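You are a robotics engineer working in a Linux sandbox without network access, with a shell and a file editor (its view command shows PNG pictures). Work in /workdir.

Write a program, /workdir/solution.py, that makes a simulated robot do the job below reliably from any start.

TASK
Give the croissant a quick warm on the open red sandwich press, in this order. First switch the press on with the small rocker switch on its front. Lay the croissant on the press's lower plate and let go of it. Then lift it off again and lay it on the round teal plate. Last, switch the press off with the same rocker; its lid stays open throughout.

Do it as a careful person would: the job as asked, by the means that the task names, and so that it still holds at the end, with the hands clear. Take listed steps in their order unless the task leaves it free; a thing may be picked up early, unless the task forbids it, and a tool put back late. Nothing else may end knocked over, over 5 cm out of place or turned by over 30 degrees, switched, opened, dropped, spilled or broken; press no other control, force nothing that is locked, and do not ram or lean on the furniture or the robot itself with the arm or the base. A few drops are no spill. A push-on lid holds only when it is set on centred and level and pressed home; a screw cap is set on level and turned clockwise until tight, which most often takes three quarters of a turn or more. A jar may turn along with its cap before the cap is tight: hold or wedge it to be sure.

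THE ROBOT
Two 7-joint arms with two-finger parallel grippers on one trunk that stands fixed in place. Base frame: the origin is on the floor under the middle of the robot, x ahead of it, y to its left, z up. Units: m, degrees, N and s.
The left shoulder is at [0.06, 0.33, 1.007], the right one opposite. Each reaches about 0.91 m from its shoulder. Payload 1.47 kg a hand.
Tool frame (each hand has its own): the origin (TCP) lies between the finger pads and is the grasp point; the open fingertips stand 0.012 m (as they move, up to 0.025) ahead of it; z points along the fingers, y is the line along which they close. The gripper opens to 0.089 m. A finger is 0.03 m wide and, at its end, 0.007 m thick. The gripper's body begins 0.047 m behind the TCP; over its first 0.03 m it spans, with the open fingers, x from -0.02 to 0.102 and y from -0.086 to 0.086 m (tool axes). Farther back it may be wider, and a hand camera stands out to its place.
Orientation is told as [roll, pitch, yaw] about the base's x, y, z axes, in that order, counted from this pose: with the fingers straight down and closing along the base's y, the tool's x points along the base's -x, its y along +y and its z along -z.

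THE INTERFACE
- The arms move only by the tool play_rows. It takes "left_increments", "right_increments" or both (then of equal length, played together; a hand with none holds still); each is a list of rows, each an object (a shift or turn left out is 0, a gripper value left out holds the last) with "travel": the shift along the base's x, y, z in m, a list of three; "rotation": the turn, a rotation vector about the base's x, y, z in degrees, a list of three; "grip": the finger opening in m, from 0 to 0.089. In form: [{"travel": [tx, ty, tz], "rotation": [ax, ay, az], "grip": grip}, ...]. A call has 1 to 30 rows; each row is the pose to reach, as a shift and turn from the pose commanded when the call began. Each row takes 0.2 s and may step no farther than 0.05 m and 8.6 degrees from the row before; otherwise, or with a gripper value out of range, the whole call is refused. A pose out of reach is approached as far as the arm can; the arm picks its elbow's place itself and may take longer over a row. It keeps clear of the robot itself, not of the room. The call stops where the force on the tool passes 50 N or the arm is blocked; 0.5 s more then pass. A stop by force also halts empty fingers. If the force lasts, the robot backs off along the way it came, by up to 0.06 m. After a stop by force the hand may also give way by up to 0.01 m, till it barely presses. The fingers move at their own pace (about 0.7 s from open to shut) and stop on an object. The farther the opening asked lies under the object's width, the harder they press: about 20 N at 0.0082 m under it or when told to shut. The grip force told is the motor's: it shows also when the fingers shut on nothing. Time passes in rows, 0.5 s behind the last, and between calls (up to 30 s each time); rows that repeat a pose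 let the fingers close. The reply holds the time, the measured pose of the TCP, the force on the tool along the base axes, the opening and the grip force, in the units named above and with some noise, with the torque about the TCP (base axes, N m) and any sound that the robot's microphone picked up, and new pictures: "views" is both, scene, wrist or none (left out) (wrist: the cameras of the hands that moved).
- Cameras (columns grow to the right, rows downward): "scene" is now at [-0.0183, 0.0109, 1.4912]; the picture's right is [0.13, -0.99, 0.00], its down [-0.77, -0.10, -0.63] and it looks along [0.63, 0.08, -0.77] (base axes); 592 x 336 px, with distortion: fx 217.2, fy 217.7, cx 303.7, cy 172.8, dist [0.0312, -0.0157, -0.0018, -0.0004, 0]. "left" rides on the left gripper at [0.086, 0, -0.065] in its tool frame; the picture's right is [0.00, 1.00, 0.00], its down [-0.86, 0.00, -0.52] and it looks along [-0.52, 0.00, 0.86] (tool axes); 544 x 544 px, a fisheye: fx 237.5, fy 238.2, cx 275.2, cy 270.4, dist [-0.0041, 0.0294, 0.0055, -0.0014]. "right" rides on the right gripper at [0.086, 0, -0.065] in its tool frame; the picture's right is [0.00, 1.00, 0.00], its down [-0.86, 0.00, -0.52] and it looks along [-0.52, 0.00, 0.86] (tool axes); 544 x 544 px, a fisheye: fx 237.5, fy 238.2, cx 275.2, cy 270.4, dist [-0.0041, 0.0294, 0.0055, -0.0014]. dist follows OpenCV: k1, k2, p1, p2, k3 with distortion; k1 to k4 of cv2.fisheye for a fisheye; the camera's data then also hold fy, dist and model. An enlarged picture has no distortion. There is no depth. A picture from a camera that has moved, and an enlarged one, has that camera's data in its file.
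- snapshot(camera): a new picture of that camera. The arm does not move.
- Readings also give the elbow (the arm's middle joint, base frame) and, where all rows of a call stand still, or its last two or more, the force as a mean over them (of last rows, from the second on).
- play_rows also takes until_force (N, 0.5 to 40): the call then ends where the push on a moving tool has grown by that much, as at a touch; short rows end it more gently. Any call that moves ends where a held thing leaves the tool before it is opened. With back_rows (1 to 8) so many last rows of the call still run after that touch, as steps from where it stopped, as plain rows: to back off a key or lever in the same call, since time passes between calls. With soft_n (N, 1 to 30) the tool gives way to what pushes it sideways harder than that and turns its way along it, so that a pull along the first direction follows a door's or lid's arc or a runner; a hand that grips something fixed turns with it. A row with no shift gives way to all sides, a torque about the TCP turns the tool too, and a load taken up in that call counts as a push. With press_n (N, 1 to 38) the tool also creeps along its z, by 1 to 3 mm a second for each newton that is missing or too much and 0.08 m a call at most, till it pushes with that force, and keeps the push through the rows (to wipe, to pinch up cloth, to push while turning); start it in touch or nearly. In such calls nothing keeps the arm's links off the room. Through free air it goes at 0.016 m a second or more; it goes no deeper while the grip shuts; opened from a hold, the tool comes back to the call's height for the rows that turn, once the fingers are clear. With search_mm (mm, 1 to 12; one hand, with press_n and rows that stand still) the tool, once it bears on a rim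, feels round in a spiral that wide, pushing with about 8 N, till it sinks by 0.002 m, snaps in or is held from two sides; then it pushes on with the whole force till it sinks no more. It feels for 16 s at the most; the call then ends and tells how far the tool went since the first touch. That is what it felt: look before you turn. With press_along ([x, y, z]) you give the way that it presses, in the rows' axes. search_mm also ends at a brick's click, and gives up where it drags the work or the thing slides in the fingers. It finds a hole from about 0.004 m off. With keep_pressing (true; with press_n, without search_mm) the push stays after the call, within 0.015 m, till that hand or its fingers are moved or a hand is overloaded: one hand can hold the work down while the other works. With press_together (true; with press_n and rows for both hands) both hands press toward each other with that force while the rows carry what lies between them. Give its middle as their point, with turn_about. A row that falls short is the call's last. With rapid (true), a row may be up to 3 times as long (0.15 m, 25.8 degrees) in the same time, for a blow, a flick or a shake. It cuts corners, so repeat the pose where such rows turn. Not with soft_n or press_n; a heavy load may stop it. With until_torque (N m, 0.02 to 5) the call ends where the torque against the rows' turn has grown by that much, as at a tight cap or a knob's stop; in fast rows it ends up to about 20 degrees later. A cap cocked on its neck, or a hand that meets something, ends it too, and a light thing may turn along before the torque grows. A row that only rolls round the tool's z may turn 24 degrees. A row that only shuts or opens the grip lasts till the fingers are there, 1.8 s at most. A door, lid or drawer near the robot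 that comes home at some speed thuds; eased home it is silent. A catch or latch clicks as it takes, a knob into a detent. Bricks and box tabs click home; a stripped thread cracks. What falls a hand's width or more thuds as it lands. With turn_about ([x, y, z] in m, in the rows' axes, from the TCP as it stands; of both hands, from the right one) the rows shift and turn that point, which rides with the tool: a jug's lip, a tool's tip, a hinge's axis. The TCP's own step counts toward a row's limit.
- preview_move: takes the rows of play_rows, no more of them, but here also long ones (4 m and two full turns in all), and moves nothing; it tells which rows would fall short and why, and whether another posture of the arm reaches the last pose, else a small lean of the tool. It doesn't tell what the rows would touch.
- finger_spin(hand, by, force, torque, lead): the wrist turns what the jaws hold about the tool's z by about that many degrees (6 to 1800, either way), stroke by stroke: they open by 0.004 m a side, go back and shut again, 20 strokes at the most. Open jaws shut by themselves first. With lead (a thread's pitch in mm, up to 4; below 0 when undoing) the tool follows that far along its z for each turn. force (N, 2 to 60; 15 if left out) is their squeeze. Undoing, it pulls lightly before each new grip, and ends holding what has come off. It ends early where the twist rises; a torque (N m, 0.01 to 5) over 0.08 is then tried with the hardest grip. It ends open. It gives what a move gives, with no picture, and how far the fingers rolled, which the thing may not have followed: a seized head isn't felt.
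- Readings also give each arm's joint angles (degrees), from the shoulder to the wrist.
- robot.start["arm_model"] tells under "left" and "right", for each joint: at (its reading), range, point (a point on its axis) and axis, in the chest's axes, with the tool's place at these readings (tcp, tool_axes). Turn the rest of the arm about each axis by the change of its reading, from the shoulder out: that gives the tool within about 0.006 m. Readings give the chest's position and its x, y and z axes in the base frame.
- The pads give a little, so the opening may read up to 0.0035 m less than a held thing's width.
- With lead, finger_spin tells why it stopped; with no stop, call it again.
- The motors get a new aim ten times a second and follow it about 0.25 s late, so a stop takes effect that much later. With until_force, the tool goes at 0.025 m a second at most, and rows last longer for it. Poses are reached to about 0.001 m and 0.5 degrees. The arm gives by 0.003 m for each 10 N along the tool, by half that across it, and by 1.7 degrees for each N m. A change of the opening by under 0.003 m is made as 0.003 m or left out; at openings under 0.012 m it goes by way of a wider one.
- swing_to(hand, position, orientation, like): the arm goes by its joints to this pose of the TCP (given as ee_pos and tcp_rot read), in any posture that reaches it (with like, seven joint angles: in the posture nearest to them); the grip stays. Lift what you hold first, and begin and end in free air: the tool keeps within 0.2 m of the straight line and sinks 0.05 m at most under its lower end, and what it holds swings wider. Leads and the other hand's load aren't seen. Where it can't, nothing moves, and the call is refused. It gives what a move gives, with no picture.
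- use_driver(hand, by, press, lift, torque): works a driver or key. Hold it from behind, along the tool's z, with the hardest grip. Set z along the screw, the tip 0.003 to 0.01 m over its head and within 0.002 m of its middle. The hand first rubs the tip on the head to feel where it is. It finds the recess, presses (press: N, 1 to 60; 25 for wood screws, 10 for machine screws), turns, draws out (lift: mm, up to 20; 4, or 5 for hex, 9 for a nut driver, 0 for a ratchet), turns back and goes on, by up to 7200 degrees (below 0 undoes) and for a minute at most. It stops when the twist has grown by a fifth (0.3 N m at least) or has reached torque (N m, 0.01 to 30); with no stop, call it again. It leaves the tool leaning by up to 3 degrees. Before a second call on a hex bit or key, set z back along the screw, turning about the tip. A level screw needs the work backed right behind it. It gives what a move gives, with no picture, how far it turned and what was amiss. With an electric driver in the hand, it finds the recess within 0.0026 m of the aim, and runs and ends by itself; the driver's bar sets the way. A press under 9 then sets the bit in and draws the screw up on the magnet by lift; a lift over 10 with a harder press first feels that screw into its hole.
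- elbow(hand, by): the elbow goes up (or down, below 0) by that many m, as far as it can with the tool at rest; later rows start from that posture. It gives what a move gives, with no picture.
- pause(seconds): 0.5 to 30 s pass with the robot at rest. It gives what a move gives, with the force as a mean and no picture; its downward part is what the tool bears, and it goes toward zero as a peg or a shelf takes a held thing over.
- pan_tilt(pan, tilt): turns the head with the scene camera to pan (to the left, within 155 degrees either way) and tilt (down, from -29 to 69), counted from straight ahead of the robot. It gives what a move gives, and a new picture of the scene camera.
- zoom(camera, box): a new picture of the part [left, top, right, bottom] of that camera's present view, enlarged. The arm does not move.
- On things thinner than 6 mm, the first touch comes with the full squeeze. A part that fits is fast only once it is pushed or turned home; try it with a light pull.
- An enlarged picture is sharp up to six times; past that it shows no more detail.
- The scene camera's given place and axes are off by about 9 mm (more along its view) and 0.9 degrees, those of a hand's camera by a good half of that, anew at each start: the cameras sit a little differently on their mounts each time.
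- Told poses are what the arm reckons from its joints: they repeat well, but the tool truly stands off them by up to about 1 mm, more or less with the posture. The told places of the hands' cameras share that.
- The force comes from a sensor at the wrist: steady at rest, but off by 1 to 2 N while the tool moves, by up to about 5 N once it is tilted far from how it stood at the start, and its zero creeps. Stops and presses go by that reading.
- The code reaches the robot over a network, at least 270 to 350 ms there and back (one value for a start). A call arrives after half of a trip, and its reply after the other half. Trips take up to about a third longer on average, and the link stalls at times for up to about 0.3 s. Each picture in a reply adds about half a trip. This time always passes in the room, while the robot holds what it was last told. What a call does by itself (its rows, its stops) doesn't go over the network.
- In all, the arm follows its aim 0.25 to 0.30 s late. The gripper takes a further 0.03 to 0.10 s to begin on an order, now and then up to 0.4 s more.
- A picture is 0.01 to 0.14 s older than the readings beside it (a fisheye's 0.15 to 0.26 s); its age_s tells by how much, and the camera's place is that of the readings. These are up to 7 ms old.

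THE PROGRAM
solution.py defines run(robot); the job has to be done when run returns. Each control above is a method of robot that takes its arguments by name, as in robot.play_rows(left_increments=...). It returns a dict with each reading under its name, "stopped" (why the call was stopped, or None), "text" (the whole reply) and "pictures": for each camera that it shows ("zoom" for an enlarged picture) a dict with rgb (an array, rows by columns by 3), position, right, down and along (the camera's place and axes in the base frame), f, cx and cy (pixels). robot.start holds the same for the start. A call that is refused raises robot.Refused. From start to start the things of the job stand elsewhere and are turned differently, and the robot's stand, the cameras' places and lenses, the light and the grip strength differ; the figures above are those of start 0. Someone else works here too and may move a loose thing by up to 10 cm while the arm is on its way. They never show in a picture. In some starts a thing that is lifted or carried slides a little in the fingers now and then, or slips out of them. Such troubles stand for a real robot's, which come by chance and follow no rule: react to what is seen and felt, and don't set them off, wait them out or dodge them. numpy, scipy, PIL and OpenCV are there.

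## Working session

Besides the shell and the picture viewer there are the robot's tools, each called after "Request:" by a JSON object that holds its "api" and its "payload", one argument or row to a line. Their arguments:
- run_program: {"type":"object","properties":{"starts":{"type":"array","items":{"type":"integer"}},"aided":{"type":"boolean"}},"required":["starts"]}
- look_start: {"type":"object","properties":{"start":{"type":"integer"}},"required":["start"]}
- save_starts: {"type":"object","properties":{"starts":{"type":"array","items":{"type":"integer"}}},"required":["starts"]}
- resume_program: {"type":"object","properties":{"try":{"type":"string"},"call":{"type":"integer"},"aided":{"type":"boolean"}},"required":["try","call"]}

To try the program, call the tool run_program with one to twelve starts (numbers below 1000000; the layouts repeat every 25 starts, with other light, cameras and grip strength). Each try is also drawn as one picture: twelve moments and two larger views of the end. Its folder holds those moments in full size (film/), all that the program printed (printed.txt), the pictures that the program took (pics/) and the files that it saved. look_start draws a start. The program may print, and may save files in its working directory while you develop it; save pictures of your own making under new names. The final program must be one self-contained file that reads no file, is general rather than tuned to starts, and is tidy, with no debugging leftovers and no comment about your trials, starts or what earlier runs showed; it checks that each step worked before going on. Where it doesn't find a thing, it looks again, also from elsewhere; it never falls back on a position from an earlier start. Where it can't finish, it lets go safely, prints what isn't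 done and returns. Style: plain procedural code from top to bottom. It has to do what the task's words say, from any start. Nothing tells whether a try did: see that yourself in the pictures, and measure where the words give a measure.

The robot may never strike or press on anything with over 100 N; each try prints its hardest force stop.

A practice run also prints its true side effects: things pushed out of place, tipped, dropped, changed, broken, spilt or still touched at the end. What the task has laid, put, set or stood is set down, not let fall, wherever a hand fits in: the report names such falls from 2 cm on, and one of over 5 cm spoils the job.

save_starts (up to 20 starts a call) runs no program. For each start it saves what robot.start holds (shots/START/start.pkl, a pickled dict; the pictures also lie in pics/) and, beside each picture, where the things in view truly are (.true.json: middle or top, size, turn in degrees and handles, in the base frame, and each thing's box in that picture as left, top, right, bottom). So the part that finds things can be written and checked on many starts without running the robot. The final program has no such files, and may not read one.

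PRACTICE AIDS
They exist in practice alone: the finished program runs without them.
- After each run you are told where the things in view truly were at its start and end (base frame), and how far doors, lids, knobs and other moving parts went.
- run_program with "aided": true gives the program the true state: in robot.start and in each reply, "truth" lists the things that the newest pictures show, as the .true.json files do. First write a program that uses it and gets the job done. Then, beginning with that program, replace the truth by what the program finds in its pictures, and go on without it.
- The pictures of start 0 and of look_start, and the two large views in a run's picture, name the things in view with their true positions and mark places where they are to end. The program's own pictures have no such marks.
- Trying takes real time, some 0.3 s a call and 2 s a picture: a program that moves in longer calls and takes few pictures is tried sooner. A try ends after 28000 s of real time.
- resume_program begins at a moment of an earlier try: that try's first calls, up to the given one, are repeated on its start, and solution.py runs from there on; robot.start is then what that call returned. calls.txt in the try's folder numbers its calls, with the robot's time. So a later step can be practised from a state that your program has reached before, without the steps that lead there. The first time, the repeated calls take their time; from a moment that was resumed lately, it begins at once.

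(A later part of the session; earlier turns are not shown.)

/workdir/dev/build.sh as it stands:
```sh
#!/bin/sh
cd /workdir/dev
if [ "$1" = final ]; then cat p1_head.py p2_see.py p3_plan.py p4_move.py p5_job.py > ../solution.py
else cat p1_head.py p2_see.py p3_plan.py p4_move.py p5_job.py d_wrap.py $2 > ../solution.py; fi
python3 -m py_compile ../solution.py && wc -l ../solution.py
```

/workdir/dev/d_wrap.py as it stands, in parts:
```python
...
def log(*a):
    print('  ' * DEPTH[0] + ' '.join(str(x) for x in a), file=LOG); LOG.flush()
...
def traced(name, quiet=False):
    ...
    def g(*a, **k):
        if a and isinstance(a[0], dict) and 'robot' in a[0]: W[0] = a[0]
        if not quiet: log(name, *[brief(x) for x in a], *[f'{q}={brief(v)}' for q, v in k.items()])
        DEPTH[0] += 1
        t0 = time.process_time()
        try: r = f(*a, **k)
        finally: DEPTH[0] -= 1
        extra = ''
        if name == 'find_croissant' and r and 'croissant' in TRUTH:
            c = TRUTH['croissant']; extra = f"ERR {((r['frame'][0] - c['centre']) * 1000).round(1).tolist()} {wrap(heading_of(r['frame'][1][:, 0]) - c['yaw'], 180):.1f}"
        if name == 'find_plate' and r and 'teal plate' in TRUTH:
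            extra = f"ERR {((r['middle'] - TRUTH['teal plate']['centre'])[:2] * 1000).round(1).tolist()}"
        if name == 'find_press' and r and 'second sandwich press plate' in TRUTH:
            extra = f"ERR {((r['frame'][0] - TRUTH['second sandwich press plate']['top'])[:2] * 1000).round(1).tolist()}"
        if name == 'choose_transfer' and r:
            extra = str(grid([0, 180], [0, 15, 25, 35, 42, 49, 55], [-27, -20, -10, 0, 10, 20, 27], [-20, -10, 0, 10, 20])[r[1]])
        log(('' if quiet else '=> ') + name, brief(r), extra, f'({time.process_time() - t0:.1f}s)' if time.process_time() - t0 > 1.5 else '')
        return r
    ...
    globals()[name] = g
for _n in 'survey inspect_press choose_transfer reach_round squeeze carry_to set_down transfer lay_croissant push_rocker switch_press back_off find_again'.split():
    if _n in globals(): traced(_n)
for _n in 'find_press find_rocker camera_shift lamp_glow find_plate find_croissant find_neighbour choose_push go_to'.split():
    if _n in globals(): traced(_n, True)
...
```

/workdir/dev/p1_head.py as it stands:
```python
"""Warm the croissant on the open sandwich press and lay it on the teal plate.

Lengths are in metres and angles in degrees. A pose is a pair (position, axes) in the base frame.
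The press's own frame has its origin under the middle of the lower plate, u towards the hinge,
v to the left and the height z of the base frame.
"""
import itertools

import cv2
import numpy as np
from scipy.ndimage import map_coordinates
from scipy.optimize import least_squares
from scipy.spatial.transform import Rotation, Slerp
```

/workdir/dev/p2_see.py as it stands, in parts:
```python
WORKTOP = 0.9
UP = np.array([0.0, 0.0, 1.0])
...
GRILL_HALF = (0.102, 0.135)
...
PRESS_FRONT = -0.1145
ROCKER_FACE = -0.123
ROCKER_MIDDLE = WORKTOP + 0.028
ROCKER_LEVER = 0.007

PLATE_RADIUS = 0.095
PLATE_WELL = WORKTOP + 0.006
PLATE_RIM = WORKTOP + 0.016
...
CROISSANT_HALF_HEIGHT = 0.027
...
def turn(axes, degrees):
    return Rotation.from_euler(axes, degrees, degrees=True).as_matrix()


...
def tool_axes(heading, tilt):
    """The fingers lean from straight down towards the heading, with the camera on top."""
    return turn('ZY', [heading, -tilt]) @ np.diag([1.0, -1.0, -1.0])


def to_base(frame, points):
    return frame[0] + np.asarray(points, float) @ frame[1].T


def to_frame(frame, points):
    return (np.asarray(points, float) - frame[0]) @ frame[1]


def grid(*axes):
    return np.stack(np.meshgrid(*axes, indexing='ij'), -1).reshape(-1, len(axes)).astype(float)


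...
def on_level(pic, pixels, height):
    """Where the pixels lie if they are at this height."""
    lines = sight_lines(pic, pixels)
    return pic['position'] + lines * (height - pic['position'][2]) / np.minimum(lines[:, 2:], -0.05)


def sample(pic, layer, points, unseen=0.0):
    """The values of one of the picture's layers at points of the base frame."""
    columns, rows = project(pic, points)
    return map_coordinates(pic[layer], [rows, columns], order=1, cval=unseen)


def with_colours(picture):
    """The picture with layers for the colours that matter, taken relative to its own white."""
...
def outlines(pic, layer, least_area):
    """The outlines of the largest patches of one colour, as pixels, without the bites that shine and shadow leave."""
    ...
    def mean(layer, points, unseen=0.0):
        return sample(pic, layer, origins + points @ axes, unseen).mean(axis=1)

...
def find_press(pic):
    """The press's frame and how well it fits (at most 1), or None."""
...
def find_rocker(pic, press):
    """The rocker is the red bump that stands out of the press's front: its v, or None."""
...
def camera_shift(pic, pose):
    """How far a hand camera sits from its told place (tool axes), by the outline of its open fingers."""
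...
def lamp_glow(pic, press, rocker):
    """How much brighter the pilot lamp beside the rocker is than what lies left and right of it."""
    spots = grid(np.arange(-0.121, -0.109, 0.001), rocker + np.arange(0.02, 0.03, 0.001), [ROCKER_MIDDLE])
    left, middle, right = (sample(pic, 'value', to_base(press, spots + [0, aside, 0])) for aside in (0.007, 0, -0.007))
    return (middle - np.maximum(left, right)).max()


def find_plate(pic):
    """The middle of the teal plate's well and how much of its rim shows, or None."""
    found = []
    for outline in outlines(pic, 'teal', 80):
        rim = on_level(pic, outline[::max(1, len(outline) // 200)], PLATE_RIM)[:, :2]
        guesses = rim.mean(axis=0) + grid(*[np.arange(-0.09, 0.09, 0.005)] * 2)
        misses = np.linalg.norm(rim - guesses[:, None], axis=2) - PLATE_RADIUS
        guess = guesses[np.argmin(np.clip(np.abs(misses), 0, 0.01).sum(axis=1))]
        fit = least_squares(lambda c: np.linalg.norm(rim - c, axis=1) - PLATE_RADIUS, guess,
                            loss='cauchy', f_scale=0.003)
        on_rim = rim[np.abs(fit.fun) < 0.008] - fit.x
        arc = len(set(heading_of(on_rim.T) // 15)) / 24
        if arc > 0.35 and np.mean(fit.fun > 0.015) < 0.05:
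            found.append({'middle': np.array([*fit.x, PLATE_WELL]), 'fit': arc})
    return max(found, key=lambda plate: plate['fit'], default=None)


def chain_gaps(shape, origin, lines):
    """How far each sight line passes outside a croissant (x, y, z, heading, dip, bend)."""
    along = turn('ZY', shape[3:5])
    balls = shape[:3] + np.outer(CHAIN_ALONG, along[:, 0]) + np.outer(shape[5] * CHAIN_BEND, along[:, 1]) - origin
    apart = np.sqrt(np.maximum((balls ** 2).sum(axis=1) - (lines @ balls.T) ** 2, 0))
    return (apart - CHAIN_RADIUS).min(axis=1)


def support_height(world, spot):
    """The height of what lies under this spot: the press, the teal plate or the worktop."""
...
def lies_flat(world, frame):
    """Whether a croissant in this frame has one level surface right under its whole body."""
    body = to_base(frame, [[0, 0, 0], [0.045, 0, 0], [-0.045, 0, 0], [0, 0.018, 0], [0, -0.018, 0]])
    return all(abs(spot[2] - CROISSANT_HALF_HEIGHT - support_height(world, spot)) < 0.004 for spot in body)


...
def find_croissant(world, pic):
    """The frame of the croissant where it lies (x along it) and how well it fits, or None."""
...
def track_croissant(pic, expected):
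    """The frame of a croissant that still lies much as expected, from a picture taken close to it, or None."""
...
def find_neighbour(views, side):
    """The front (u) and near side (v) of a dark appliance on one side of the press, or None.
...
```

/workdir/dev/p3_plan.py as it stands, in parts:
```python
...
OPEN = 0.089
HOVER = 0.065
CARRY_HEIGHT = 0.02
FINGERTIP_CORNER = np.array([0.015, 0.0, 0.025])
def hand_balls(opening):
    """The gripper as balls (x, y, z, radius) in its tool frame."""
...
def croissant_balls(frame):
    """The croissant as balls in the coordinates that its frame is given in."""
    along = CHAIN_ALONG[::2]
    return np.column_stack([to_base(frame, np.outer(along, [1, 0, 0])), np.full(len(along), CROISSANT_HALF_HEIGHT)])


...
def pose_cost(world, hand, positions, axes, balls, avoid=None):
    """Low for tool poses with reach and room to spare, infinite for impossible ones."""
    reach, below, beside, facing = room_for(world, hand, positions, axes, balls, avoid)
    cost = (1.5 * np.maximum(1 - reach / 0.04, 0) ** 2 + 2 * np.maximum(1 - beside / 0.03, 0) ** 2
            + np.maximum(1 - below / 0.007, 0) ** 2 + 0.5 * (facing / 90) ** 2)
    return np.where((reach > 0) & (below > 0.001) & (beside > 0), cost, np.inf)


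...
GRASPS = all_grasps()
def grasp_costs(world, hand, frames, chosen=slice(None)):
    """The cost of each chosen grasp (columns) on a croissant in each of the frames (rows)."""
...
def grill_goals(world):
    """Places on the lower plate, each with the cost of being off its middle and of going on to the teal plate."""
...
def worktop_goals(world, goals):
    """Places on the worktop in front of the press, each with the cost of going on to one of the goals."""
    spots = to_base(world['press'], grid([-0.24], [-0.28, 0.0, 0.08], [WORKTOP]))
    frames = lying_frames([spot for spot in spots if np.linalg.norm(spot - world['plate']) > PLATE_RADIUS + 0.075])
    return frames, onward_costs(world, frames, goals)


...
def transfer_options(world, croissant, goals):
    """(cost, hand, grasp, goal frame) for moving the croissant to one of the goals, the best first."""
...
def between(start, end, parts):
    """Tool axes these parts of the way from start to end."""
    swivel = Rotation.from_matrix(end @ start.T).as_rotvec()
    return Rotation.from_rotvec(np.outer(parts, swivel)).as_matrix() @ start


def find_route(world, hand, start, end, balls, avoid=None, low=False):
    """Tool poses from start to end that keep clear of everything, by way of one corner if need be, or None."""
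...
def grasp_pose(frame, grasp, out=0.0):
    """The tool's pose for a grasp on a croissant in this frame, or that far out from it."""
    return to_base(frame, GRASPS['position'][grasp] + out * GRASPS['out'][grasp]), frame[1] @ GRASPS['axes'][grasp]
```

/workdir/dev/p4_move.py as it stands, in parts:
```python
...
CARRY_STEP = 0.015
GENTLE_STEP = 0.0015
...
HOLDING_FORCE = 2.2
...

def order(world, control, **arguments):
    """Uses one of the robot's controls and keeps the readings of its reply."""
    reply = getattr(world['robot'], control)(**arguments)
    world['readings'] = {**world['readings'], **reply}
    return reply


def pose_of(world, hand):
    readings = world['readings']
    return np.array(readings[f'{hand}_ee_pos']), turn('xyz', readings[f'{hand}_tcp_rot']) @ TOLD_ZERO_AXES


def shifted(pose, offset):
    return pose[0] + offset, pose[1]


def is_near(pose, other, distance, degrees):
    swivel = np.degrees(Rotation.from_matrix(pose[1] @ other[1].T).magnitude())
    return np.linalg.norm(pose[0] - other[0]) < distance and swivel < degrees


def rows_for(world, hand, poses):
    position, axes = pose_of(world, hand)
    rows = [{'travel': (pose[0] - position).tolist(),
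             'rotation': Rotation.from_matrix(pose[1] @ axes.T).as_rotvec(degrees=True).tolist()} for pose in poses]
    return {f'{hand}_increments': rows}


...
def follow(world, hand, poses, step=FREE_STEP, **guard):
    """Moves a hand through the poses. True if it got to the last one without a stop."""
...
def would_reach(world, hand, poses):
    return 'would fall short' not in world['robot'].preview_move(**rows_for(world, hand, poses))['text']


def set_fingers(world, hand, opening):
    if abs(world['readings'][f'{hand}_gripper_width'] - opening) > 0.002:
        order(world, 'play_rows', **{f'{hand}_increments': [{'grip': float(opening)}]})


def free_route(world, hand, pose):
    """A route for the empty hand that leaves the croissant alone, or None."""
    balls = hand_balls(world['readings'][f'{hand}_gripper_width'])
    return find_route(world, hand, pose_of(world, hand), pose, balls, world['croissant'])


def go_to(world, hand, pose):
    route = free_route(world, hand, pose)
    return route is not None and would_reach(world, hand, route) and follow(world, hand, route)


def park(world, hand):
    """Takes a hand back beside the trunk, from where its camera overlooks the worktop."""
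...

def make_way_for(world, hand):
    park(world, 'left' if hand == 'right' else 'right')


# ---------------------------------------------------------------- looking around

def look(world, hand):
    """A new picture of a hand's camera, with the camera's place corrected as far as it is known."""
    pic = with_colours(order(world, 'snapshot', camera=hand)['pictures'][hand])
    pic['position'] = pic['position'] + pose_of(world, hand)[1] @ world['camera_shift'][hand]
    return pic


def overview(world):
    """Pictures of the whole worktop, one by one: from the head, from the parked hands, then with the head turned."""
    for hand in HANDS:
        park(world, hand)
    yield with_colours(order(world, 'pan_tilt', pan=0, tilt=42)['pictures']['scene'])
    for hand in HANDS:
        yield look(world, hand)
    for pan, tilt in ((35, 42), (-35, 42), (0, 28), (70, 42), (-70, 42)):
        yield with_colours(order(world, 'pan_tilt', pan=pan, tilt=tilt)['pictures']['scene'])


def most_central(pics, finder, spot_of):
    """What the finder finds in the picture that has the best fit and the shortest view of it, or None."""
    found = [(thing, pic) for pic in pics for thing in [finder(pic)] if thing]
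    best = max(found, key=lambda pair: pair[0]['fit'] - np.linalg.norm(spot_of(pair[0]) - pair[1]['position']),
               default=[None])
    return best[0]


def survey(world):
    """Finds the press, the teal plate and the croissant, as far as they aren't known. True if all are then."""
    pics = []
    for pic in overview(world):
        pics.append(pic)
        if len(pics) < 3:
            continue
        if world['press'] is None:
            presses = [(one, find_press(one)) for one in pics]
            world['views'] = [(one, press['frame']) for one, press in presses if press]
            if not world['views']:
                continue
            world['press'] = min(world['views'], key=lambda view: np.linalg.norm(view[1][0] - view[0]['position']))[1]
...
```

```bash
cd /workdir/dev && python3 - <<'EOF'
s=open('p2_see.py').read()
a=s.index('def find_plate'); b=s.index('def chain_gaps')
s=s[:a]+'''def find_plate(pic):
    """The middle of the teal plate's well and how much of its rim shows, or None."""
    patches = outlines(pic, 'teal', 80)
    if len(patches) > 1:
        patches.append(np.vstack(patches))
    spokes = turn('z', np.arange(0, 360, 5)[:, None])[:, :, 0]
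    found = []
    for patch in patches:
        rim = on_level(pic, patch[::max(1, len(patch) // 200)], PLATE_RIM)[:, :2]
        guesses = np.median(rim, axis=0) + grid(*[np.arange(-0.1, 0.1, 0.005)] * 2)
        misses = np.linalg.norm(rim - guesses[:, None], axis=2) - PLATE_RADIUS
        guess = guesses[np.argmin(np.clip(np.abs(misses), 0, 0.01).sum(axis=1))]
        x, y = least_squares(lambda c: np.linalg.norm(rim - c, axis=1) - PLATE_RADIUS, guess,
                             loss='cauchy', f_scale=0.003).x
        inside, outside = ([x, y, PLATE_RIM] + (PLATE_RADIUS + gap) * spokes for gap in (-0.01, 0.012))
        on_rim = (sample(pic, 'teal', inside) > 0.5) & (sample(pic, 'teal', outside, 1.0) < 0.5)
        if on_rim.mean() > 0.3 and np.median(sample(pic, 'value', inside)[on_rim]) > 0.5:
            found.append({'middle': np.array([x, y, PLATE_WELL]), 'fit': on_rim.mean()})
    return max(found, key=lambda plate: plate['fit'], default=None)


'''+s[b:]
open('p2_see.py','w').write(s)

s=open('p4_move.py').read()
a=s.index('def order'); b=s.index('def pose_of')
s=s[:a]+'''def order(world, control, **arguments):
    """Uses one of the robot's controls and keeps the readings of its reply. A refusal counts as a stop."""
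    robot = world['robot']
    try:
        reply = getattr(robot, control)(**arguments)
    except robot.Refused as refusal:
        return {'stopped': str(refusal), 'text': ''}
    world['readings'] = {**world['readings'], **reply}
    return reply


'''+s[b:]
s=s.replace('''    return 'would fall short' not in world['robot'].preview_move(**rows_for(world, hand, poses))['text']''',
'''    reply = order(world, 'preview_move', **rows_for(world, hand, poses))
    return not reply['stopped'] and 'would fall short' not in reply['text']''')
a=s.index('# ---------------------------------------------------------------- looking around')
s=s[:a]+'''# ---------------------------------------------------------------- looking around

def look(world, camera):
    """A new picture, with a hand camera's place corrected as far as it has been measured."""
    pic = with_colours(order(world, 'snapshot', camera=camera)['pictures'][camera])
    if camera in HANDS:
        pic['position'] = pic['position'] + pose_of(world, camera)[1] @ world['camera_shift'][camera]
    return pic


def note_plate(world, plate):
    if plate:
        world['plate'] = plate['middle']
    return plate is not None


def note_croissant(world, croissant):
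    """Keeps a newly found frame of the croissant, with its ends told apart as before."""
    if croissant:
        middle, axes = croissant['frame']
        flipped = world['croissant'] is not None and axes[:, 0] @ world['croissant'][1][:, 0] < 0
        world['croissant'] = middle, axes * [-1, -1, 1] if flipped else axes
    return croissant is not None


def note_loose_things(world, pic):
    """Takes the places of the teal plate and the croissant from a picture. True if it shows the croissant."""
    note_plate(world, find_plate(pic))
    return note_croissant(world, find_croissant(world, pic))


def survey(world):
    """Looks for the things that aren't known, from the parked hands and with the head turned further and further."""
    for hand in ('left', 'right', 'left'):
        park(world, hand)
    pics = [look(world, hand) for hand in HANDS]
    for pan, tilt in ((0, 42), (35, 42), (-35, 42), (0, 28), (70, 42), (-70, 42)):
        pics.append(with_colours(order(world, 'pan_tilt', pan=pan, tilt=tilt)['pictures']['scene']))
        if world['press'] is None:
            world['views'] = [(pic, press['frame']) for pic in pics for press in [find_press(pic)] if press]
            if not world['views']:
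                continue
            world['press'] = min(world['views'], key=lambda view: np.linalg.norm(view[1][0] - view[0]['position']))[1]
        if world['plate'] is None:
            note_plate(world, best_found(pics, find_plate))
        if world['croissant'] is None:
            note_croissant(world, best_found(pics, lambda pic: find_croissant(world, pic)))
        if world['plate'] is not None and world['croissant'] is not None:
            return True
    return False


def best_found(pics, finder):
    return max(filter(None, map(finder, pics)), key=lambda thing: thing['fit'], default=None)


def note_neighbours(world):
    """Keeps the hands out of the appliances beside the press, and out of the space beyond the teal plate."""
    v = to_frame(world['press'], world['plate'])[1]
    seen = [find_neighbour(world['views'], side) for side in (-1, 1)]
    world['neighbours'] = [*filter(None, seen), (PRESS_FRONT - 0.03, v + np.sign(v) * (PLATE_RADIUS + 0.025))]


def inspect_press(world, hand, v):
    """Looks at the press's front from close by, and measures where the hand's camera sits. Gives the picture, or None."""
    make_way_for(world, hand)
    set_fingers(world, hand, OPEN)
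    if not go_to(world, hand, (to_base(world['press'], [-0.24, v, WORKTOP + 0.14]), world['press'][1] @ tool_axes(0, 40))):
        return None
    pic, pose = look(world, hand), pose_of(world, hand)
    measured = camera_shift(pic, pose)
    if measured['fit'] > 0.5:
        world['camera_shift'][hand] = world['camera_shift'][hand] + measured['shift']
        pic['position'] = pic['position'] + pose[1] @ measured['shift']
    press = find_press(pic)
    if press is None:
        return None
    world['press'] = press['frame']
    rocker = find_rocker(pic, world['press'])
    if rocker is not None:
        world['rocker'] = rocker
    note_loose_things(world, pic)
    return pic


def get_bearings(world):
    """Finds the things of the job from afar, then the press's exact place and its rocker from close by."""
    if not survey(world):
        return False
    note_neighbours(world)
    for viewpoints in ((('left', 0.12), ('right', -0.09)), (('left', -0.07), ('right', 0.07))):
        for hand, v in viewpoints:
            pic = inspect_press(world, hand, v)
            if pic:
                world['views'].append((pic, world['press']))
        if world['rocker'] is not None:
            note_neighbours(world)
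            return True
    return False


def find_again(world, hand):
    """Looks for the croissant with this hand's camera, and if that fails with all cameras."""
    if note_loose_things(world, look(world, hand)):
        return True
    make_way_for(world, hand)
    park(world, hand)
    world['croissant'] = None
    return survey(world)
'''
open('p4_move.py','w').write(s)
EOF
cat > p5_job.py <<'EOF'


# ---------------------------------------------------------------- moving the croissant

def carrying_route(world, hand, grasp, start, goal):
    """A low route for the hand with the croissant in it, from a pose to just over a goal frame, or None."""
    pose = GRASPS['position'][grasp], GRASPS['axes'][grasp]
    balls = np.vstack([hand_balls(0.06), croissant_balls((to_frame(pose, np.zeros(3)), pose[1].T))])
    return find_route(world, hand, start, shifted(grasp_pose(goal, grasp), CARRY_HEIGHT * UP), balls, low=True)


def choose_transfer(world, goals):
    """The best (hand, grasp, goal frame) that the arm can carry out from where it is, or None."""
    for _, hand, grasp, goal in transfer_options(world, world['croissant'], goals)[:25]:
        make_way_for(world, hand)
        set_fingers(world, hand, OPEN)
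        taking = grasp_pose(world['croissant'], grasp)
        approach = free_route(world, hand, grasp_pose(world['croissant'], grasp, HOVER))
        carry = carrying_route(world, hand, grasp, shifted(taking, CARRY_HEIGHT * UP), goal)
        leaving = [grasp_pose(goal, grasp), grasp_pose(goal, grasp, HOVER)]
        if approach and carry and would_reach(world, hand, [*approach[1::2], taking, *carry[1::2], *leaving]):
            return hand, grasp, goal
    return None


def choose_goal(world, hand, grasp, goals):
    """The best goal frame that the hand can carry the croissant to as it holds it now, or None."""
    swivels = [degrees_between(grasp_pose(frame, grasp), pose_of(world, hand)) for frame in goals[0]]
    costs = grasp_costs(world, hand, goals[0], [grasp])[:, 0] + goals[1] + 0.2 * (np.array(swivels) / 90) ** 2
    for index in np.argsort(costs)[:min(6, np.isfinite(costs).sum())]:
        route = carrying_route(world, hand, grasp, pose_of(world, hand), goals[0][index])
        if route and would_reach(world, hand, [*route, grasp_pose(goals[0][index], grasp)]):
            return goals[0][index]
    return None


def reach_round(world, hand, grasp):
    """Lowers the open fingers round the croissant by stages, and after each checks that it still lies in between."""
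    expected = world['croissant']
    if not note_loose_things(world, look(world, hand)) or not is_near(world['croissant'], expected, 0.03, 20):
        return False
    for out, step in ((0.04, 0.003), (0.02, GENTLE_STEP), (0.0, GENTLE_STEP)):
        expected = world['croissant']
        if not np.isfinite(grasp_costs(world, hand, [expected], [grasp])[0, 0]):
            return False
        if not follow(world, hand, [grasp_pose(expected, grasp, out)], step, until_force=2.5):
            return False
        seen = note_croissant(world, track_croissant(look(world, hand), expected))
        if not seen or not is_near(world['croissant'], expected, 0.008, 12):
            return False
    return True


def squeeze(world, hand):
    """Closes the fingers little by little till they hold softly. False if nothing is between them."""
    for opening in np.arange(0.075, 0.035, -0.003):
        set_fingers(world, hand, opening)
        if world['readings'][f'{hand}_gripper_force'] >= HOLDING_FORCE:
            return True
    return False


def is_holding(world, hand):
    """Soft food springs back against the fingers for as long as it is between them."""
    return world['readings'][f'{hand}_gripper_force'] > 0.6


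def carry_to(world, hand, grasp, goal, goals_of):
    """Carries the croissant to just over its goal, and on to a new goal if the teal plate is no longer where it was."""
    for _ in range(4):
        route = carrying_route(world, hand, grasp, pose_of(world, hand), goal)
        arrived = route is not None and follow(world, hand, route, CARRY_STEP)
        if not is_holding(world, hand):
            return
        if np.linalg.norm((goal[0] - world['plate'])[:2]) < PLATE_RADIUS:
            cameras = (hand, other(hand), 'scene')
            any(note_plate(world, find_plate(look(world, camera))) for camera in cameras)
            arrived = arrived and np.linalg.norm((goal[0] - world['plate'])[:2]) < 0.01
        if arrived:
            return
        goals = goals_of(world)
        goal = choose_goal(world, hand, grasp, goals) or choose_goal(world, hand, grasp, worktop_goals(world, goals))
        if goal is None:
            return


def set_down(world, hand, grasp):
    """Lowers the croissant straight down till the surface takes its weight. False if it has left the fingers."""
    pose = pose_of(world, hand)
    middle = pose[0] - pose[1] @ GRASPS['axes'][grasp].T @ GRASPS['position'][grasp]
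    end = shifted(pose, (support_height(world, middle) + CROISSANT_HALF_HEIGHT - 0.002 - middle[2]) * UP)
    for force in (1.8, 3):
        if is_holding(world, hand) and pose_of(world, hand)[0][2] > end[0][2] + 0.008:
            follow(world, hand, [end], GENTLE_STEP, until_force=force)
    return is_holding(world, hand)


def let_go(world, hand, grasp):
    """Opens the fingers and draws them out along the way that this grasp comes in."""
    set_fingers(world, hand, OPEN)
    pose = pose_of(world, hand)
    follow(world, hand, [shifted(pose, HOVER * pose[1] @ GRASPS['axes'][grasp].T @ GRASPS['out'][grasp])], 0.008)


def transfer(world, goals_of):
    """One go at moving the croissant to the best of some goals, or else to a place from where that can be done.

    True if the fingers set it down and it was then found again.
    """
    goals = goals_of(world)
    choice = choose_transfer(world, goals) or choose_transfer(world, worktop_goals(world, goals))
    if choice is None:
        world['croissant'] = None
        survey(world)
        return False
    hand, grasp, goal = choice
    laid = False
    if go_to(world, hand, grasp_pose(world['croissant'], grasp, HOVER)):
        hovering = pose_of(world, hand)
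        if reach_round(world, hand, grasp) and squeeze(world, hand):
            follow(world, hand, [shifted(pose_of(world, hand), CARRY_HEIGHT * UP)], 0.005)
            if is_holding(world, hand):
                carry_to(world, hand, grasp, goal, goals_of)
            laid = set_down(world, hand, grasp)
            let_go(world, hand, grasp)
        else:
            set_fingers(world, hand, OPEN)
            follow(world, hand, [hovering], 0.008)
    return find_again(world, hand) and laid


def on_grill(world):
    u, v, _ = to_frame(world['press'], world['croissant'][0])
    return abs(u) < GRILL_HALF[0] - 0.04 and abs(v) < GRILL_HALF[1] - 0.05 and lies_flat(world, world['croissant'])


def on_plate(world):
    return np.linalg.norm((world['croissant'][0] - world['plate'])[:2]) < 0.025


def lay_croissant(world, goals_of, is_there):
    """Moves the croissant till it is seen to lie at its goal, set down there by the fingers."""
    for _ in range(8):
        if world['croissant'] is None:
            break
        if transfer(world, goals_of) and is_there(world):
            return True
    return False


# ---------------------------------------------------------------- the rocker switch

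def pushing_pose(world, tilt, spot):
    """The pose of a shut hand whose leading fingertip corner is at this spot of the press's frame."""
    axes = world['press'][1] @ tool_axes(0, tilt)
    return to_base(world['press'], spot) - axes @ FINGERTIP_CORNER, axes


def pushing_cost(world, hand, tilt, spot):
    """The cost of lowering the shut fingertips to this spot."""
    poses = [pushing_pose(world, tilt, spot + rise * UP) for rise in (0, 0.03, HOVER)]
    costs = pose_cost(world, hand, *map(np.array, zip(*poses)), hand_balls(0), world['croissant'])
    return costs.max() + 0.02 * abs(tilt - 25)


def push_rocker(world, hand, tilt, spot, force):
    """Lowers the shut fingertips to a spot in front of the rocker, pushes till the force has grown, and withdraws."""
    above, before = pushing_pose(world, tilt, spot + HOVER * UP), pushing_pose(world, tilt, spot)
    set_fingers(world, hand, 0)
    if not go_to(world, hand, above):
        return
    note_loose_things(world, look(world, hand))
    if np.isfinite(pushing_cost(world, hand, tilt, spot)) and follow(world, hand, [before], 0.002, until_force=2.5):
        depths = [*np.arange(0.001, 0.0245, 0.001), 0.02, 0.016]
        poses = [shifted(before, depth * world['press'][1][:, 0]) for depth in depths]
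        order(world, 'play_rows', **rows_for(world, hand, poses), until_force=force, back_rows=2)
        follow(world, hand, [before], 0.005)
    follow(world, hand, [above], 0.01)


def switch_press(world, on):
    """Pushes the rocker's lower half for on or its upper half for off, firmer each time, till the pilot lamp agrees."""
    height = ROCKER_MIDDLE + (-ROCKER_LEVER if on else ROCKER_LEVER)
    for force, aside in ((6, 0), (10, 0), (10, 0.003), (15, -0.003), (15, 0), (25, 0), (38, 0)):
        spot = np.array([ROCKER_FACE - 0.008, world['rocker'] + aside, height])
        cost, hand, tilt = min((pushing_cost(world, hand, tilt, spot), hand, tilt)
                               for hand in HANDS for tilt in range(15, 36, 5))
        if not np.isfinite(cost):
            if world['croissant'] is None:
                return False
            transfer(world, lambda now: worktop_goals(now, grill_goals(now)))
            continue
        if inspect_press(world, hand, world['rocker'] + 0.02):
            spot[1] = world['rocker'] + aside
            push_rocker(world, hand, tilt, spot, force)
        pic = inspect_press(world, hand, world['rocker'] + 0.02)
        if pic and (lamp_glow(pic, world['press'], world['rocker']) > LAMP_LIT) == on:
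            return True
    return False


# ---------------------------------------------------------------- the job

def warm_and_serve(world):
    """The steps between switching on and switching off. Gives those that aren't done."""
    if not lay_croissant(world, grill_goals, on_grill):
        return ['warming the croissant on the press', 'laying it on the teal plate']
    order(world, 'pause', seconds=WARMING_SECONDS)
    if not lay_croissant(world, plate_goals, on_plate):
        return ['laying the croissant on the teal plate']
    return []


def run(robot):
    world = {'robot': robot, 'readings': robot.start, 'camera_shift': {hand: np.zeros(3) for hand in HANDS},
             'press': None, 'rocker': None, 'plate': None, 'croissant': None, 'neighbours': [], 'views': []}
    if not get_bearings(world):
        not_done = ['any step, as the press, its rocker, the croissant or the teal plate was not found']
    elif not switch_press(world, on=True):
        not_done = ['switching the press on, and all later steps']
    else:
        not_done = warm_and_serve(world)
        if not switch_press(world, on=False):
            not_done.append('switching the press off')
    for hand in HANDS:
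        park(world, hand)
    if not_done:
        print('Not done: ' + '; '.join(not_done) + '.')
    else:
        print('The croissant was warmed and lies on the teal plate; the press is off.')
EOF
python3 - <<'EOF'
s=open('/workdir/dev/p4_move.py').read()
s=s.replace('''def is_near(pose, other, distance, degrees):
    swivel = np.degrees(Rotation.from_matrix(pose[1] @ other[1].T).magnitude())
    return np.linalg.norm(pose[0] - other[0]) < distance and swivel < degrees
''','''def degrees_between(first, second):
    return np.degrees(Rotation.from_matrix(first[1] @ second[1].T).magnitude())


def is_near(first, second, distance, degrees):
    return np.linalg.norm(first[0] - second[0]) < distance and degrees_between(first, second) < degrees
''')
s=s.replace('''def make_way_for(world, hand):
    park(world, 'left' if hand == 'right' else 'right')
''','''def other(hand):
    return 'left' if hand == 'right' else 'right'


def make_way_for(world, hand):
    park(world, other(hand))
''')
open('/workdir/dev/p4_move.py','w').write(s)
s=open('/workdir/dev/p2_see.py').read()
s=s.replace('ROCKER_LEVER = 0.007\n','ROCKER_LEVER = 0.007\nLAMP_LIT = 0.14\nWARMING_SECONDS = 3\n')
open('/workdir/dev/p2_see.py','w').write(s)
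s=open('/workdir/dev/d_wrap.py').read()
s=s.replace("switch_press back_off find_again","switch_press let_go find_again choose_goal").replace("find_neighbour choose_push go_to","find_neighbour track_croissant go_to")
s=s.replace("if name == 'find_croissant' and r","if name in ('find_croissant', 'track_croissant') and r")
open('/workdir/dev/d_wrap.py','w').write(s)
EOF
cat > summ.py <<'EOF'
import sys,glob,re,os
for d in sorted(sum([glob.glob(f'/workdir/runs/{a}*') for a in sys.argv[1:]],[]),key=lambda d:(d.split('/')[-1][:3],int(d.split('start')[-1]))):
    L=open(d+'/log.txt').read()
    g=lambda p:re.findall(p,L)
    print(os.path.basename(d),'t',g(r' t(\d+)\.')[-1],'|',open(d+'/printed.txt').read().strip()[:18],'| push',len(g(r'\n\s*push_rocker')),'click',len(g('heard: .*click')),'lamp',[round(float(x),2) for x in g(r'lamp_glow (\S+)')],
      '| tr',''.join(x[0] for x in g(r'=> transfer (\w+)')),[h[0]+re.sub(r'[ .]+',',',x.strip(' .')) for h,x in g(r'choose_transfer \((\w+),.*\[\s*\d+\.([^\]]*)\]')],
      '| rr',''.join(x[0] for x in g(r'=> reach_round (\w+)')),'| short',len(g('would fall short')),'goF',len(g('go_to False')),'ref',len(g('REFUSED')),'surv',len(g('=> survey')),'regoal',len(g('=> choose_goal')),
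      '|',set(x[:50] for x in g(r'STOP [^:]*: (.*)') if 'force on the tool changed' not in x) or '',set(x for x in g(r'heard: (.*)') if x!='click') or '','TRACEBACK' if 'Traceback' in L else '')
EOF
./build.sh
```

```text
1085 ../solution.py
```

Request:
{"api": "run_program", "payload": {
  "starts": [1,5,13,22],
  "aided": true
}}

```text
start 1: the program ran to its end; ended at 253 s after 132 calls; force stops 0; side effects: none; picture: runs/010_start1/film.png
truly, at the start (base frame, m): sandwich press switch middle [0.699, -0.16, 0.928], turned to -7.0 degrees (shut -7.0, open 7.0); croissant middle [0.795, -0.418, 0.927], turned 19.0 degrees; second sandwich press plate top [0.819, -0.05, 0.958], turned -90.0 degrees; teal plate middle [0.708, 0.237, 0.908], turned 10.0 degrees
truly, at the end (base frame, m): sandwich press switch middle [0.699, -0.16, 0.928], turned to -7.0 degrees (shut -7.0, open 7.0); croissant middle [0.712, 0.241, 0.933], turned 40.0 degrees; second sandwich press plate top [0.819, -0.05, 0.958], turned -90.0 degrees; teal plate middle [0.708, 0.237, 0.908], turned 10.0 degrees; toaster browning dial middle [0.671, 0.42, 0.938], turned to 100.0 degrees (shut 0.0, open 250.0); toaster cancel button middle [0.675, 0.48, 0.938], slid to -0.0 (shut 0.0, open 0.002); mini oven door middle [0.697, -0.661, 1.043], turned to -0.0 degrees (shut 0.0, open 88.0); toaster lever middle [0.781, 0.45, 1.026], slid to -0.0 (shut 0.0, open 0.076)
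truly, parts that move: sandwich press switch turns from -7 (shut) to 7 (open) degrees: -7 at the start, -7 to 7 on the way, -7 at the end; toaster browning dial turns from 0 (shut) to 250 (open) degrees: 100 at the start, 100 to 100 on the way, 100 at the end; toaster lever slides from 0 (shut) to 76 (open) mm: -0 at the start, -0 to -0 on the way, -0 at the end; mini oven door turns from 0 (shut) to 88 (open) degrees: -0 at the start, -0 to -0 on the way, -0 at the end; sandwich press plate turns from 0 (shut) to 100 (open) degrees: 100 at the start, 100 to 100 on the way, 100 at the end; toaster cancel button slides from 0 (shut) to 2 (open) mm: -0 at the start, -0 to -0 on the way, -0 at the end; utensil drawer slides from 0 (shut) to 420 (open) mm: 0 at the start, 0 to 0 on the way, 0 at the end; napkin drawer slides from 0 (shut) to 420 (open) mm: -0 at the start, -0 to -0 on the way, -0 at the end
The croissant was warmed and lies on the teal plate; the press is off.

start 5: the program ran to its end; ended at 206 s after 101 calls; force stops 0; side effects: none; picture: runs/010_start5/film.png
truly, at the start (base frame, m): sandwich press switch middle [0.643, 0.346, 0.928], turned to -7.0 degrees (shut -7.0, open 7.0); croissant middle [0.755, 0.147, 0.927], turned 79.0 degrees; second sandwich press plate top [0.65, 0.508, 0.958], turned -45.0 degrees; teal plate middle [0.438, 0.705, 0.908], turned 46.0 degrees; sandwich press middle [0.662, 0.52, 0.934], turned -45.0 degrees; toaster lever middle [0.269, 0.835, 1.026], slid to -0.0 (shut 0.0, open 0.076); toaster browning dial middle [0.213, 0.736, 0.938], turned to 100.0 degrees (shut 0.0, open 250.0); sandwich press plate middle [0.777, 0.636, 1.106], turned to 100.0 degrees (shut 0.0, open 100.0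); toaster middle [0.291, 0.857, 0.995], turned -45.0 degrees
truly, at the end (base frame, m): sandwich press switch middle [0.643, 0.346, 0.928], turned to -7.0 degrees (shut -7.0, open 7.0); croissant middle [0.445, 0.704, 0.933], turned -119.0 degrees; second sandwich press plate top [0.65, 0.508, 0.958], turned -45.0 degrees; teal plate middle [0.438, 0.705, 0.908], turned 46.0 degrees; sandwich press middle [0.662, 0.52, 0.934], turned -45.0 degrees
truly, parts that move: sandwich press switch turns from -7 (shut) to 7 (open) degrees: -7 at the start, -7 to 7 on the way, -7 at the end; toaster lever slides from 0 (shut) to 76 (open) mm: -0 at the start, -0 to -0 on the way, -0 at the end; toaster browning dial turns from 0 (shut) to 250 (open) degrees: 100 at the start, 100 to 100 on the way, 100 at the end; sandwich press plate turns from 0 (shut) to 100 (open) degrees: 100 at the start, 100 to 100 on the way, 100 at the end; toaster cancel button slides from 0 (shut) to 2 (open) mm: -0 at the start, -0 to -0 on the way, -0 at the end; mini oven door turns from 0 (shut) to 88 (open) degrees: -0 at the start, -0 to -0 on the way, -0 at the end; utensil drawer slides from 0 (shut) to 420 (open) mm: 0 at the start, 0 to 0 on the way, 0 at the end; napkin drawer slides from 0 (shut) to 420 (open) mm: -0 at the start, -0 to -0 on the way, -0 at the end
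The croissant was warmed and lies on the teal plate; the press is off.

start 13: the program ran to its end; ended at 253 s after 139 calls; force stops 0; side effects: none; picture: runs/010_start13/film.png
truly, at the start (base frame, m): sandwich press switch middle [0.699, -0.11, 0.928], turned to -7.0 degrees (shut -7.0, open 7.0); croissant middle [0.845, -0.322, 0.927], turned -82.0 degrees; second sandwich press plate top [0.819, 0.0, 0.958], turned -90.0 degrees; teal plate middle [0.593, 0.28, 0.908], turned 101.0 degrees
truly, at the end (base frame, m): sandwich press switch middle [0.699, -0.11, 0.928], turned to -7.0 degrees (shut -7.0, open 7.0); croissant middle [0.591, 0.277, 0.933], turned -11.0 degrees; second sandwich press plate top [0.819, 0.0, 0.958], turned -90.0 degrees; teal plate middle [0.593, 0.28, 0.908], turned 101.0 degrees; toaster browning dial middle [0.671, 0.47, 0.938], turned to 100.0 degrees (shut 0.0, open 250.0); mini oven door middle [0.697, -0.611, 1.043], turned to -0.0 degrees (shut 0.0, open 88.0); toaster cancel button middle [0.675, 0.53, 0.938], slid to -0.0 (shut 0.0, open 0.002)
truly, parts that move: sandwich press switch turns from -7 (shut) to 7 (open) degrees: -7 at the start, -7 to 7 on the way, -7 at the end; toaster browning dial turns from 0 (shut) to 250 (open) degrees: 100 at the start, 100 to 100 on the way, 100 at the end; toaster cancel button slides from 0 (shut) to 2 (open) mm: -0 at the start, -0 to -0 on the way, -0 at the end; mini oven door turns from 0 (shut) to 88 (open) degrees: -0 at the start, -0 to -0 on the way, -0 at the end; toaster lever slides from 0 (shut) to 76 (open) mm: -0 at the start, -0 to -0 on the way, -0 at the end; sandwich press plate turns from 0 (shut) to 100 (open) degrees: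 100 at the start, 100 to 100 on the way, 100 at the end; utensil drawer slides from 0 (shut) to 420 (open) mm: 0 at the start, 0 to 0 on the way, 0 at the end; napkin drawer slides from 0 (shut) to 420 (open) mm: -0 at the start, -0 to -0 on the way, -0 at the end
The croissant was warmed and lies on the teal plate; the press is off.

start 22: the program ran to its end; ended at 223 s after 121 calls; force stops 0; side effects: none; picture: runs/010_start22/film.png
truly, at the start (base frame, m): sandwich press switch middle [0.699, -0.11, 0.928], turned to -7.0 degrees (shut -7.0, open 7.0); croissant middle [0.607, -0.124, 0.927], turned 109.0 degrees; second sandwich press plate top [0.819, 0.0, 0.958], turned -90.0 degrees; teal plate middle [0.789, 0.294, 0.908], turned -7.0 degrees; mini oven door middle [0.697, -0.611, 1.043], turned to -0.0 degrees (shut 0.0, open 88.0); mini oven temperature dial middle [0.683, -0.831, 1.092], turned to -0.0 degrees (shut 0.0, open 270.0); mini oven timer dial middle [0.683, -0.831, 0.994], turned to 0.0 degrees (shut 0.0, open 270.0)
truly, at the end (base frame, m): sandwich press switch middle [0.699, -0.11, 0.928], turned to -7.0 degrees (shut -7.0, open 7.0); croissant middle [0.866, 0.185, 0.931], turned -167.0 degrees; second sandwich press plate top [0.819, 0.0, 0.958], turned -90.0 degrees; teal plate middle [0.786, 0.294, 0.908], turned -3.0 degrees; toaster browning dial middle [0.672, 0.47, 0.938], turned to 100.0 degrees (shut 0.0, open 250.0); mini oven door middle [0.697, -0.611, 1.043], turned to -0.0 degrees (shut 0.0, open 88.0); toaster cancel button middle [0.675, 0.53, 0.938], slid to -0.0 (shut 0.0, open 0.002)
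truly, parts that move: sandwich press switch turns from -7 (shut) to 7 (open) degrees: -7 at the start, -7 to 7 on the way, -7 at the end; mini oven door turns from 0 (shut) to 88 (open) degrees: -0 at the start, -0 to -0 on the way, -0 at the end; mini oven temperature dial turns from 0 (shut) to 270 (open) degrees: -0 at the start, -0 to -0 on the way, -0 at the end; mini oven timer dial turns from 0 (shut) to 270 (open) degrees: 0 at the start, 0 to 0 on the way, 0 at the end; toaster browning dial turns from 0 (shut) to 250 (open) degrees: 100 at the start, 100 to 100 on the way, 100 at the end; toaster cancel button slides from 0 (shut) to 2 (open) mm: -0 at the start, -0 to -0 on the way, -0 at the end; toaster lever slides from 0 (shut) to 76 (open) mm: -0 at the start, -0 to -0 on the way, -0 at the end; sandwich press plate turns from 0 (shut) to 100 (open) degrees: 100 at the start, 100 to 100 on the way, 100 at the end
Not done: laying the croissant on the teal plate.
```

```bash
cd /workdir/dev && python3 summ.py 010; sed -n '/^lay_croissant  plate/,/^=> lay_croissant/p' ../runs/010_start22/log.txt | grep -v "picture\|track_cr" | cut -c1-260 | tail -52
```

```text
010_start1 t 252 | The croissant was  | push 4 click 2 lamp [0.01, 0.48, 0.52, 0.01] | tr TT ['r15,-20,0', 'r49,0,0'] | rr TT | short 0 goF 0 ref 0 surv 1 regoal 1 |   
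010_start5 t 205 | The croissant was  | push 2 click 2 lamp [0.38, 0.0] | tr TT ['l15,10,0', 'l35,0,0'] | rr TT | short 0 goF 0 ref 0 surv 1 regoal 0 |   
010_start13 t 252 | The croissant was  | push 3 click 2 lamp [0.01, 0.44, 0.01] | tr FTT ['r42,10,20', 'r42,10,10', 'l42,0,0'] | rr TTT | short 0 goF 0 ref 0 surv 1 regoal 1 | {'the held thing left the tool; the commanded pose i'}  
010_start22 t 223 | Not done: laying t | push 2 click 2 lamp [0.49, 0.01] | tr TFFFFFFFF ['l42,0,0', 'l42,0,0'] | rr TT | short 0 goF 0 ref 0 surv 8 regoal 0 | {'the held thing left the tool; the commanded pose i'}  
    => choose_transfer None  
    survey 
      find_croissant {frame:<[0.8648, 0.186, 0.927] [-162, 0, 0]> fit:0.9697 cost:0.1602} ERR [-1.2, 1.0, -4.0] 4.6 
      find_croissant {frame:<[0.7981, 0.0876, 0.985] [-139, 0, 0]> fit:0.7121 cost:0.5593} ERR [-67.9, -97.4, 54.0] 27.7 
      find_croissant {frame:<[0.8509, 0.1934, 0.927] [-169, 0, 0]> fit:0.8222 cost:0.252} ERR [-15.1, 8.4, -4.0] -1.6 
    => survey True  
  => transfer False  
  transfer  plate_goals
    choose_transfer  ([36..<[0.7842, 0.2932, 0.933] [-10, 0, 0]>],arr)
    => choose_transfer None  
    choose_transfer  ([108..<[0.5797, 0.0801, 0.927] [-10, 0, 0]>],arr)
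    => choose_transfer None  
    survey 
      find_croissant {frame:<[0.8651, 0.1862, 0.927] [-162, 0, 0]> fit:0.9604 cost:0.1819} ERR [-0.9, 1.2, -4.0] 4.6 
      find_croissant {frame:<[0.7979, 0.0874, 0.985] [-139, 0, 0]> fit:0.7121 cost:0.5579} ERR [-68.1, -97.6, 54.0] 27.7 
      find_croissant {frame:<[0.8499, 0.1929, 0.927] [13, 0, 0]> fit:0.8478 cost:0.2338} ERR [-16.1, 7.9, -4.0] -0.5 
    => survey True  
  => transfer False  
  transfer  plate_goals
    choose_transfer  ([36..<[0.7842, 0.2932, 0.933] [-10, 0, 0]>],arr)
    => choose_transfer None  
    choose_transfer  ([108..<[0.5797, 0.0801, 0.927] [-10, 0, 0]>],arr)
    => choose_transfer None  
    survey 
      find_croissant {frame:<[0.8651, 0.1863, 0.927] [-162, 0, 0]> fit:0.97 cost:0.1835} ERR [-0.9, 1.3, -4.0] 4.5 
      find_croissant {frame:<[0.798, 0.0874, 0.985] [-139, 0, 0]> fit:0.7121 cost:0.5606} ERR [-68.0, -97.6, 54.0] 27.7 
      find_croissant {frame:<[0.8509, 0.1937, 0.927] [12, 0, 0]> fit:0.8889 cost:0.236} ERR [-15.1, 8.7, -4.0] -1.0 
    => survey True  
  => transfer False  
  transfer  plate_goals
    choose_transfer  ([36..<[0.7842, 0.2932, 0.933] [-10, 0, 0]>],arr)
    => choose_transfer None  
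    choose_transfer  ([108..<[0.5797, 0.0801, 0.927] [-10, 0, 0]>],arr)
    => choose_transfer None  
    survey 
      find_croissant {frame:<[0.8651, 0.1862, 0.927] [-162, 0, 0]> fit:0.9697 cost:0.1791} ERR [-0.9, 1.2, -4.0] 4.6 
      find_croissant {frame:<[0.7979, 0.0874, 0.985] [-139, 0, 0]> fit:0.7121 cost:0.556} ERR [-68.1, -97.6, 54.0] 27.7 
      find_croissant {frame:<[0.8506, 0.1943, 0.927] [12, 0, 0]> fit:0.8696 cost:0.2545} ERR [-15.4, 9.3, -4.0] -0.7 
    => survey True  
  => transfer False  
  transfer  plate_goals
    choose_transfer  ([36..<[0.7842, 0.2932, 0.933] [-10, 0, 0]>],arr)
    => choose_transfer None  
    choose_transfer  ([108..<[0.5797, 0.0801, 0.927] [-10, 0, 0]>],arr)
    => choose_transfer None  
    survey 
      find_croissant {frame:<[0.8652, 0.1862, 0.927] [-163, 0, 0]> fit:0.97 cost:0.1713} ERR [-0.8, 1.2, -4.0] 4.4 
      find_croissant {frame:<[0.798, 0.0874, 0.985] [-139, 0, 0]> fit:0.7121 cost:0.5634} ERR [-68.0, -97.6, 54.0] 27.7 
      find_croissant {frame:<[0.8512, 0.1934, 0.927] [-168, 0, 0]> fit:0.8478 cost:0.2343} ERR [-14.8, 8.4, -4.0] -0.9 
    => survey True  
  => transfer False  
=> lay_croissant False  (5.5s)
```

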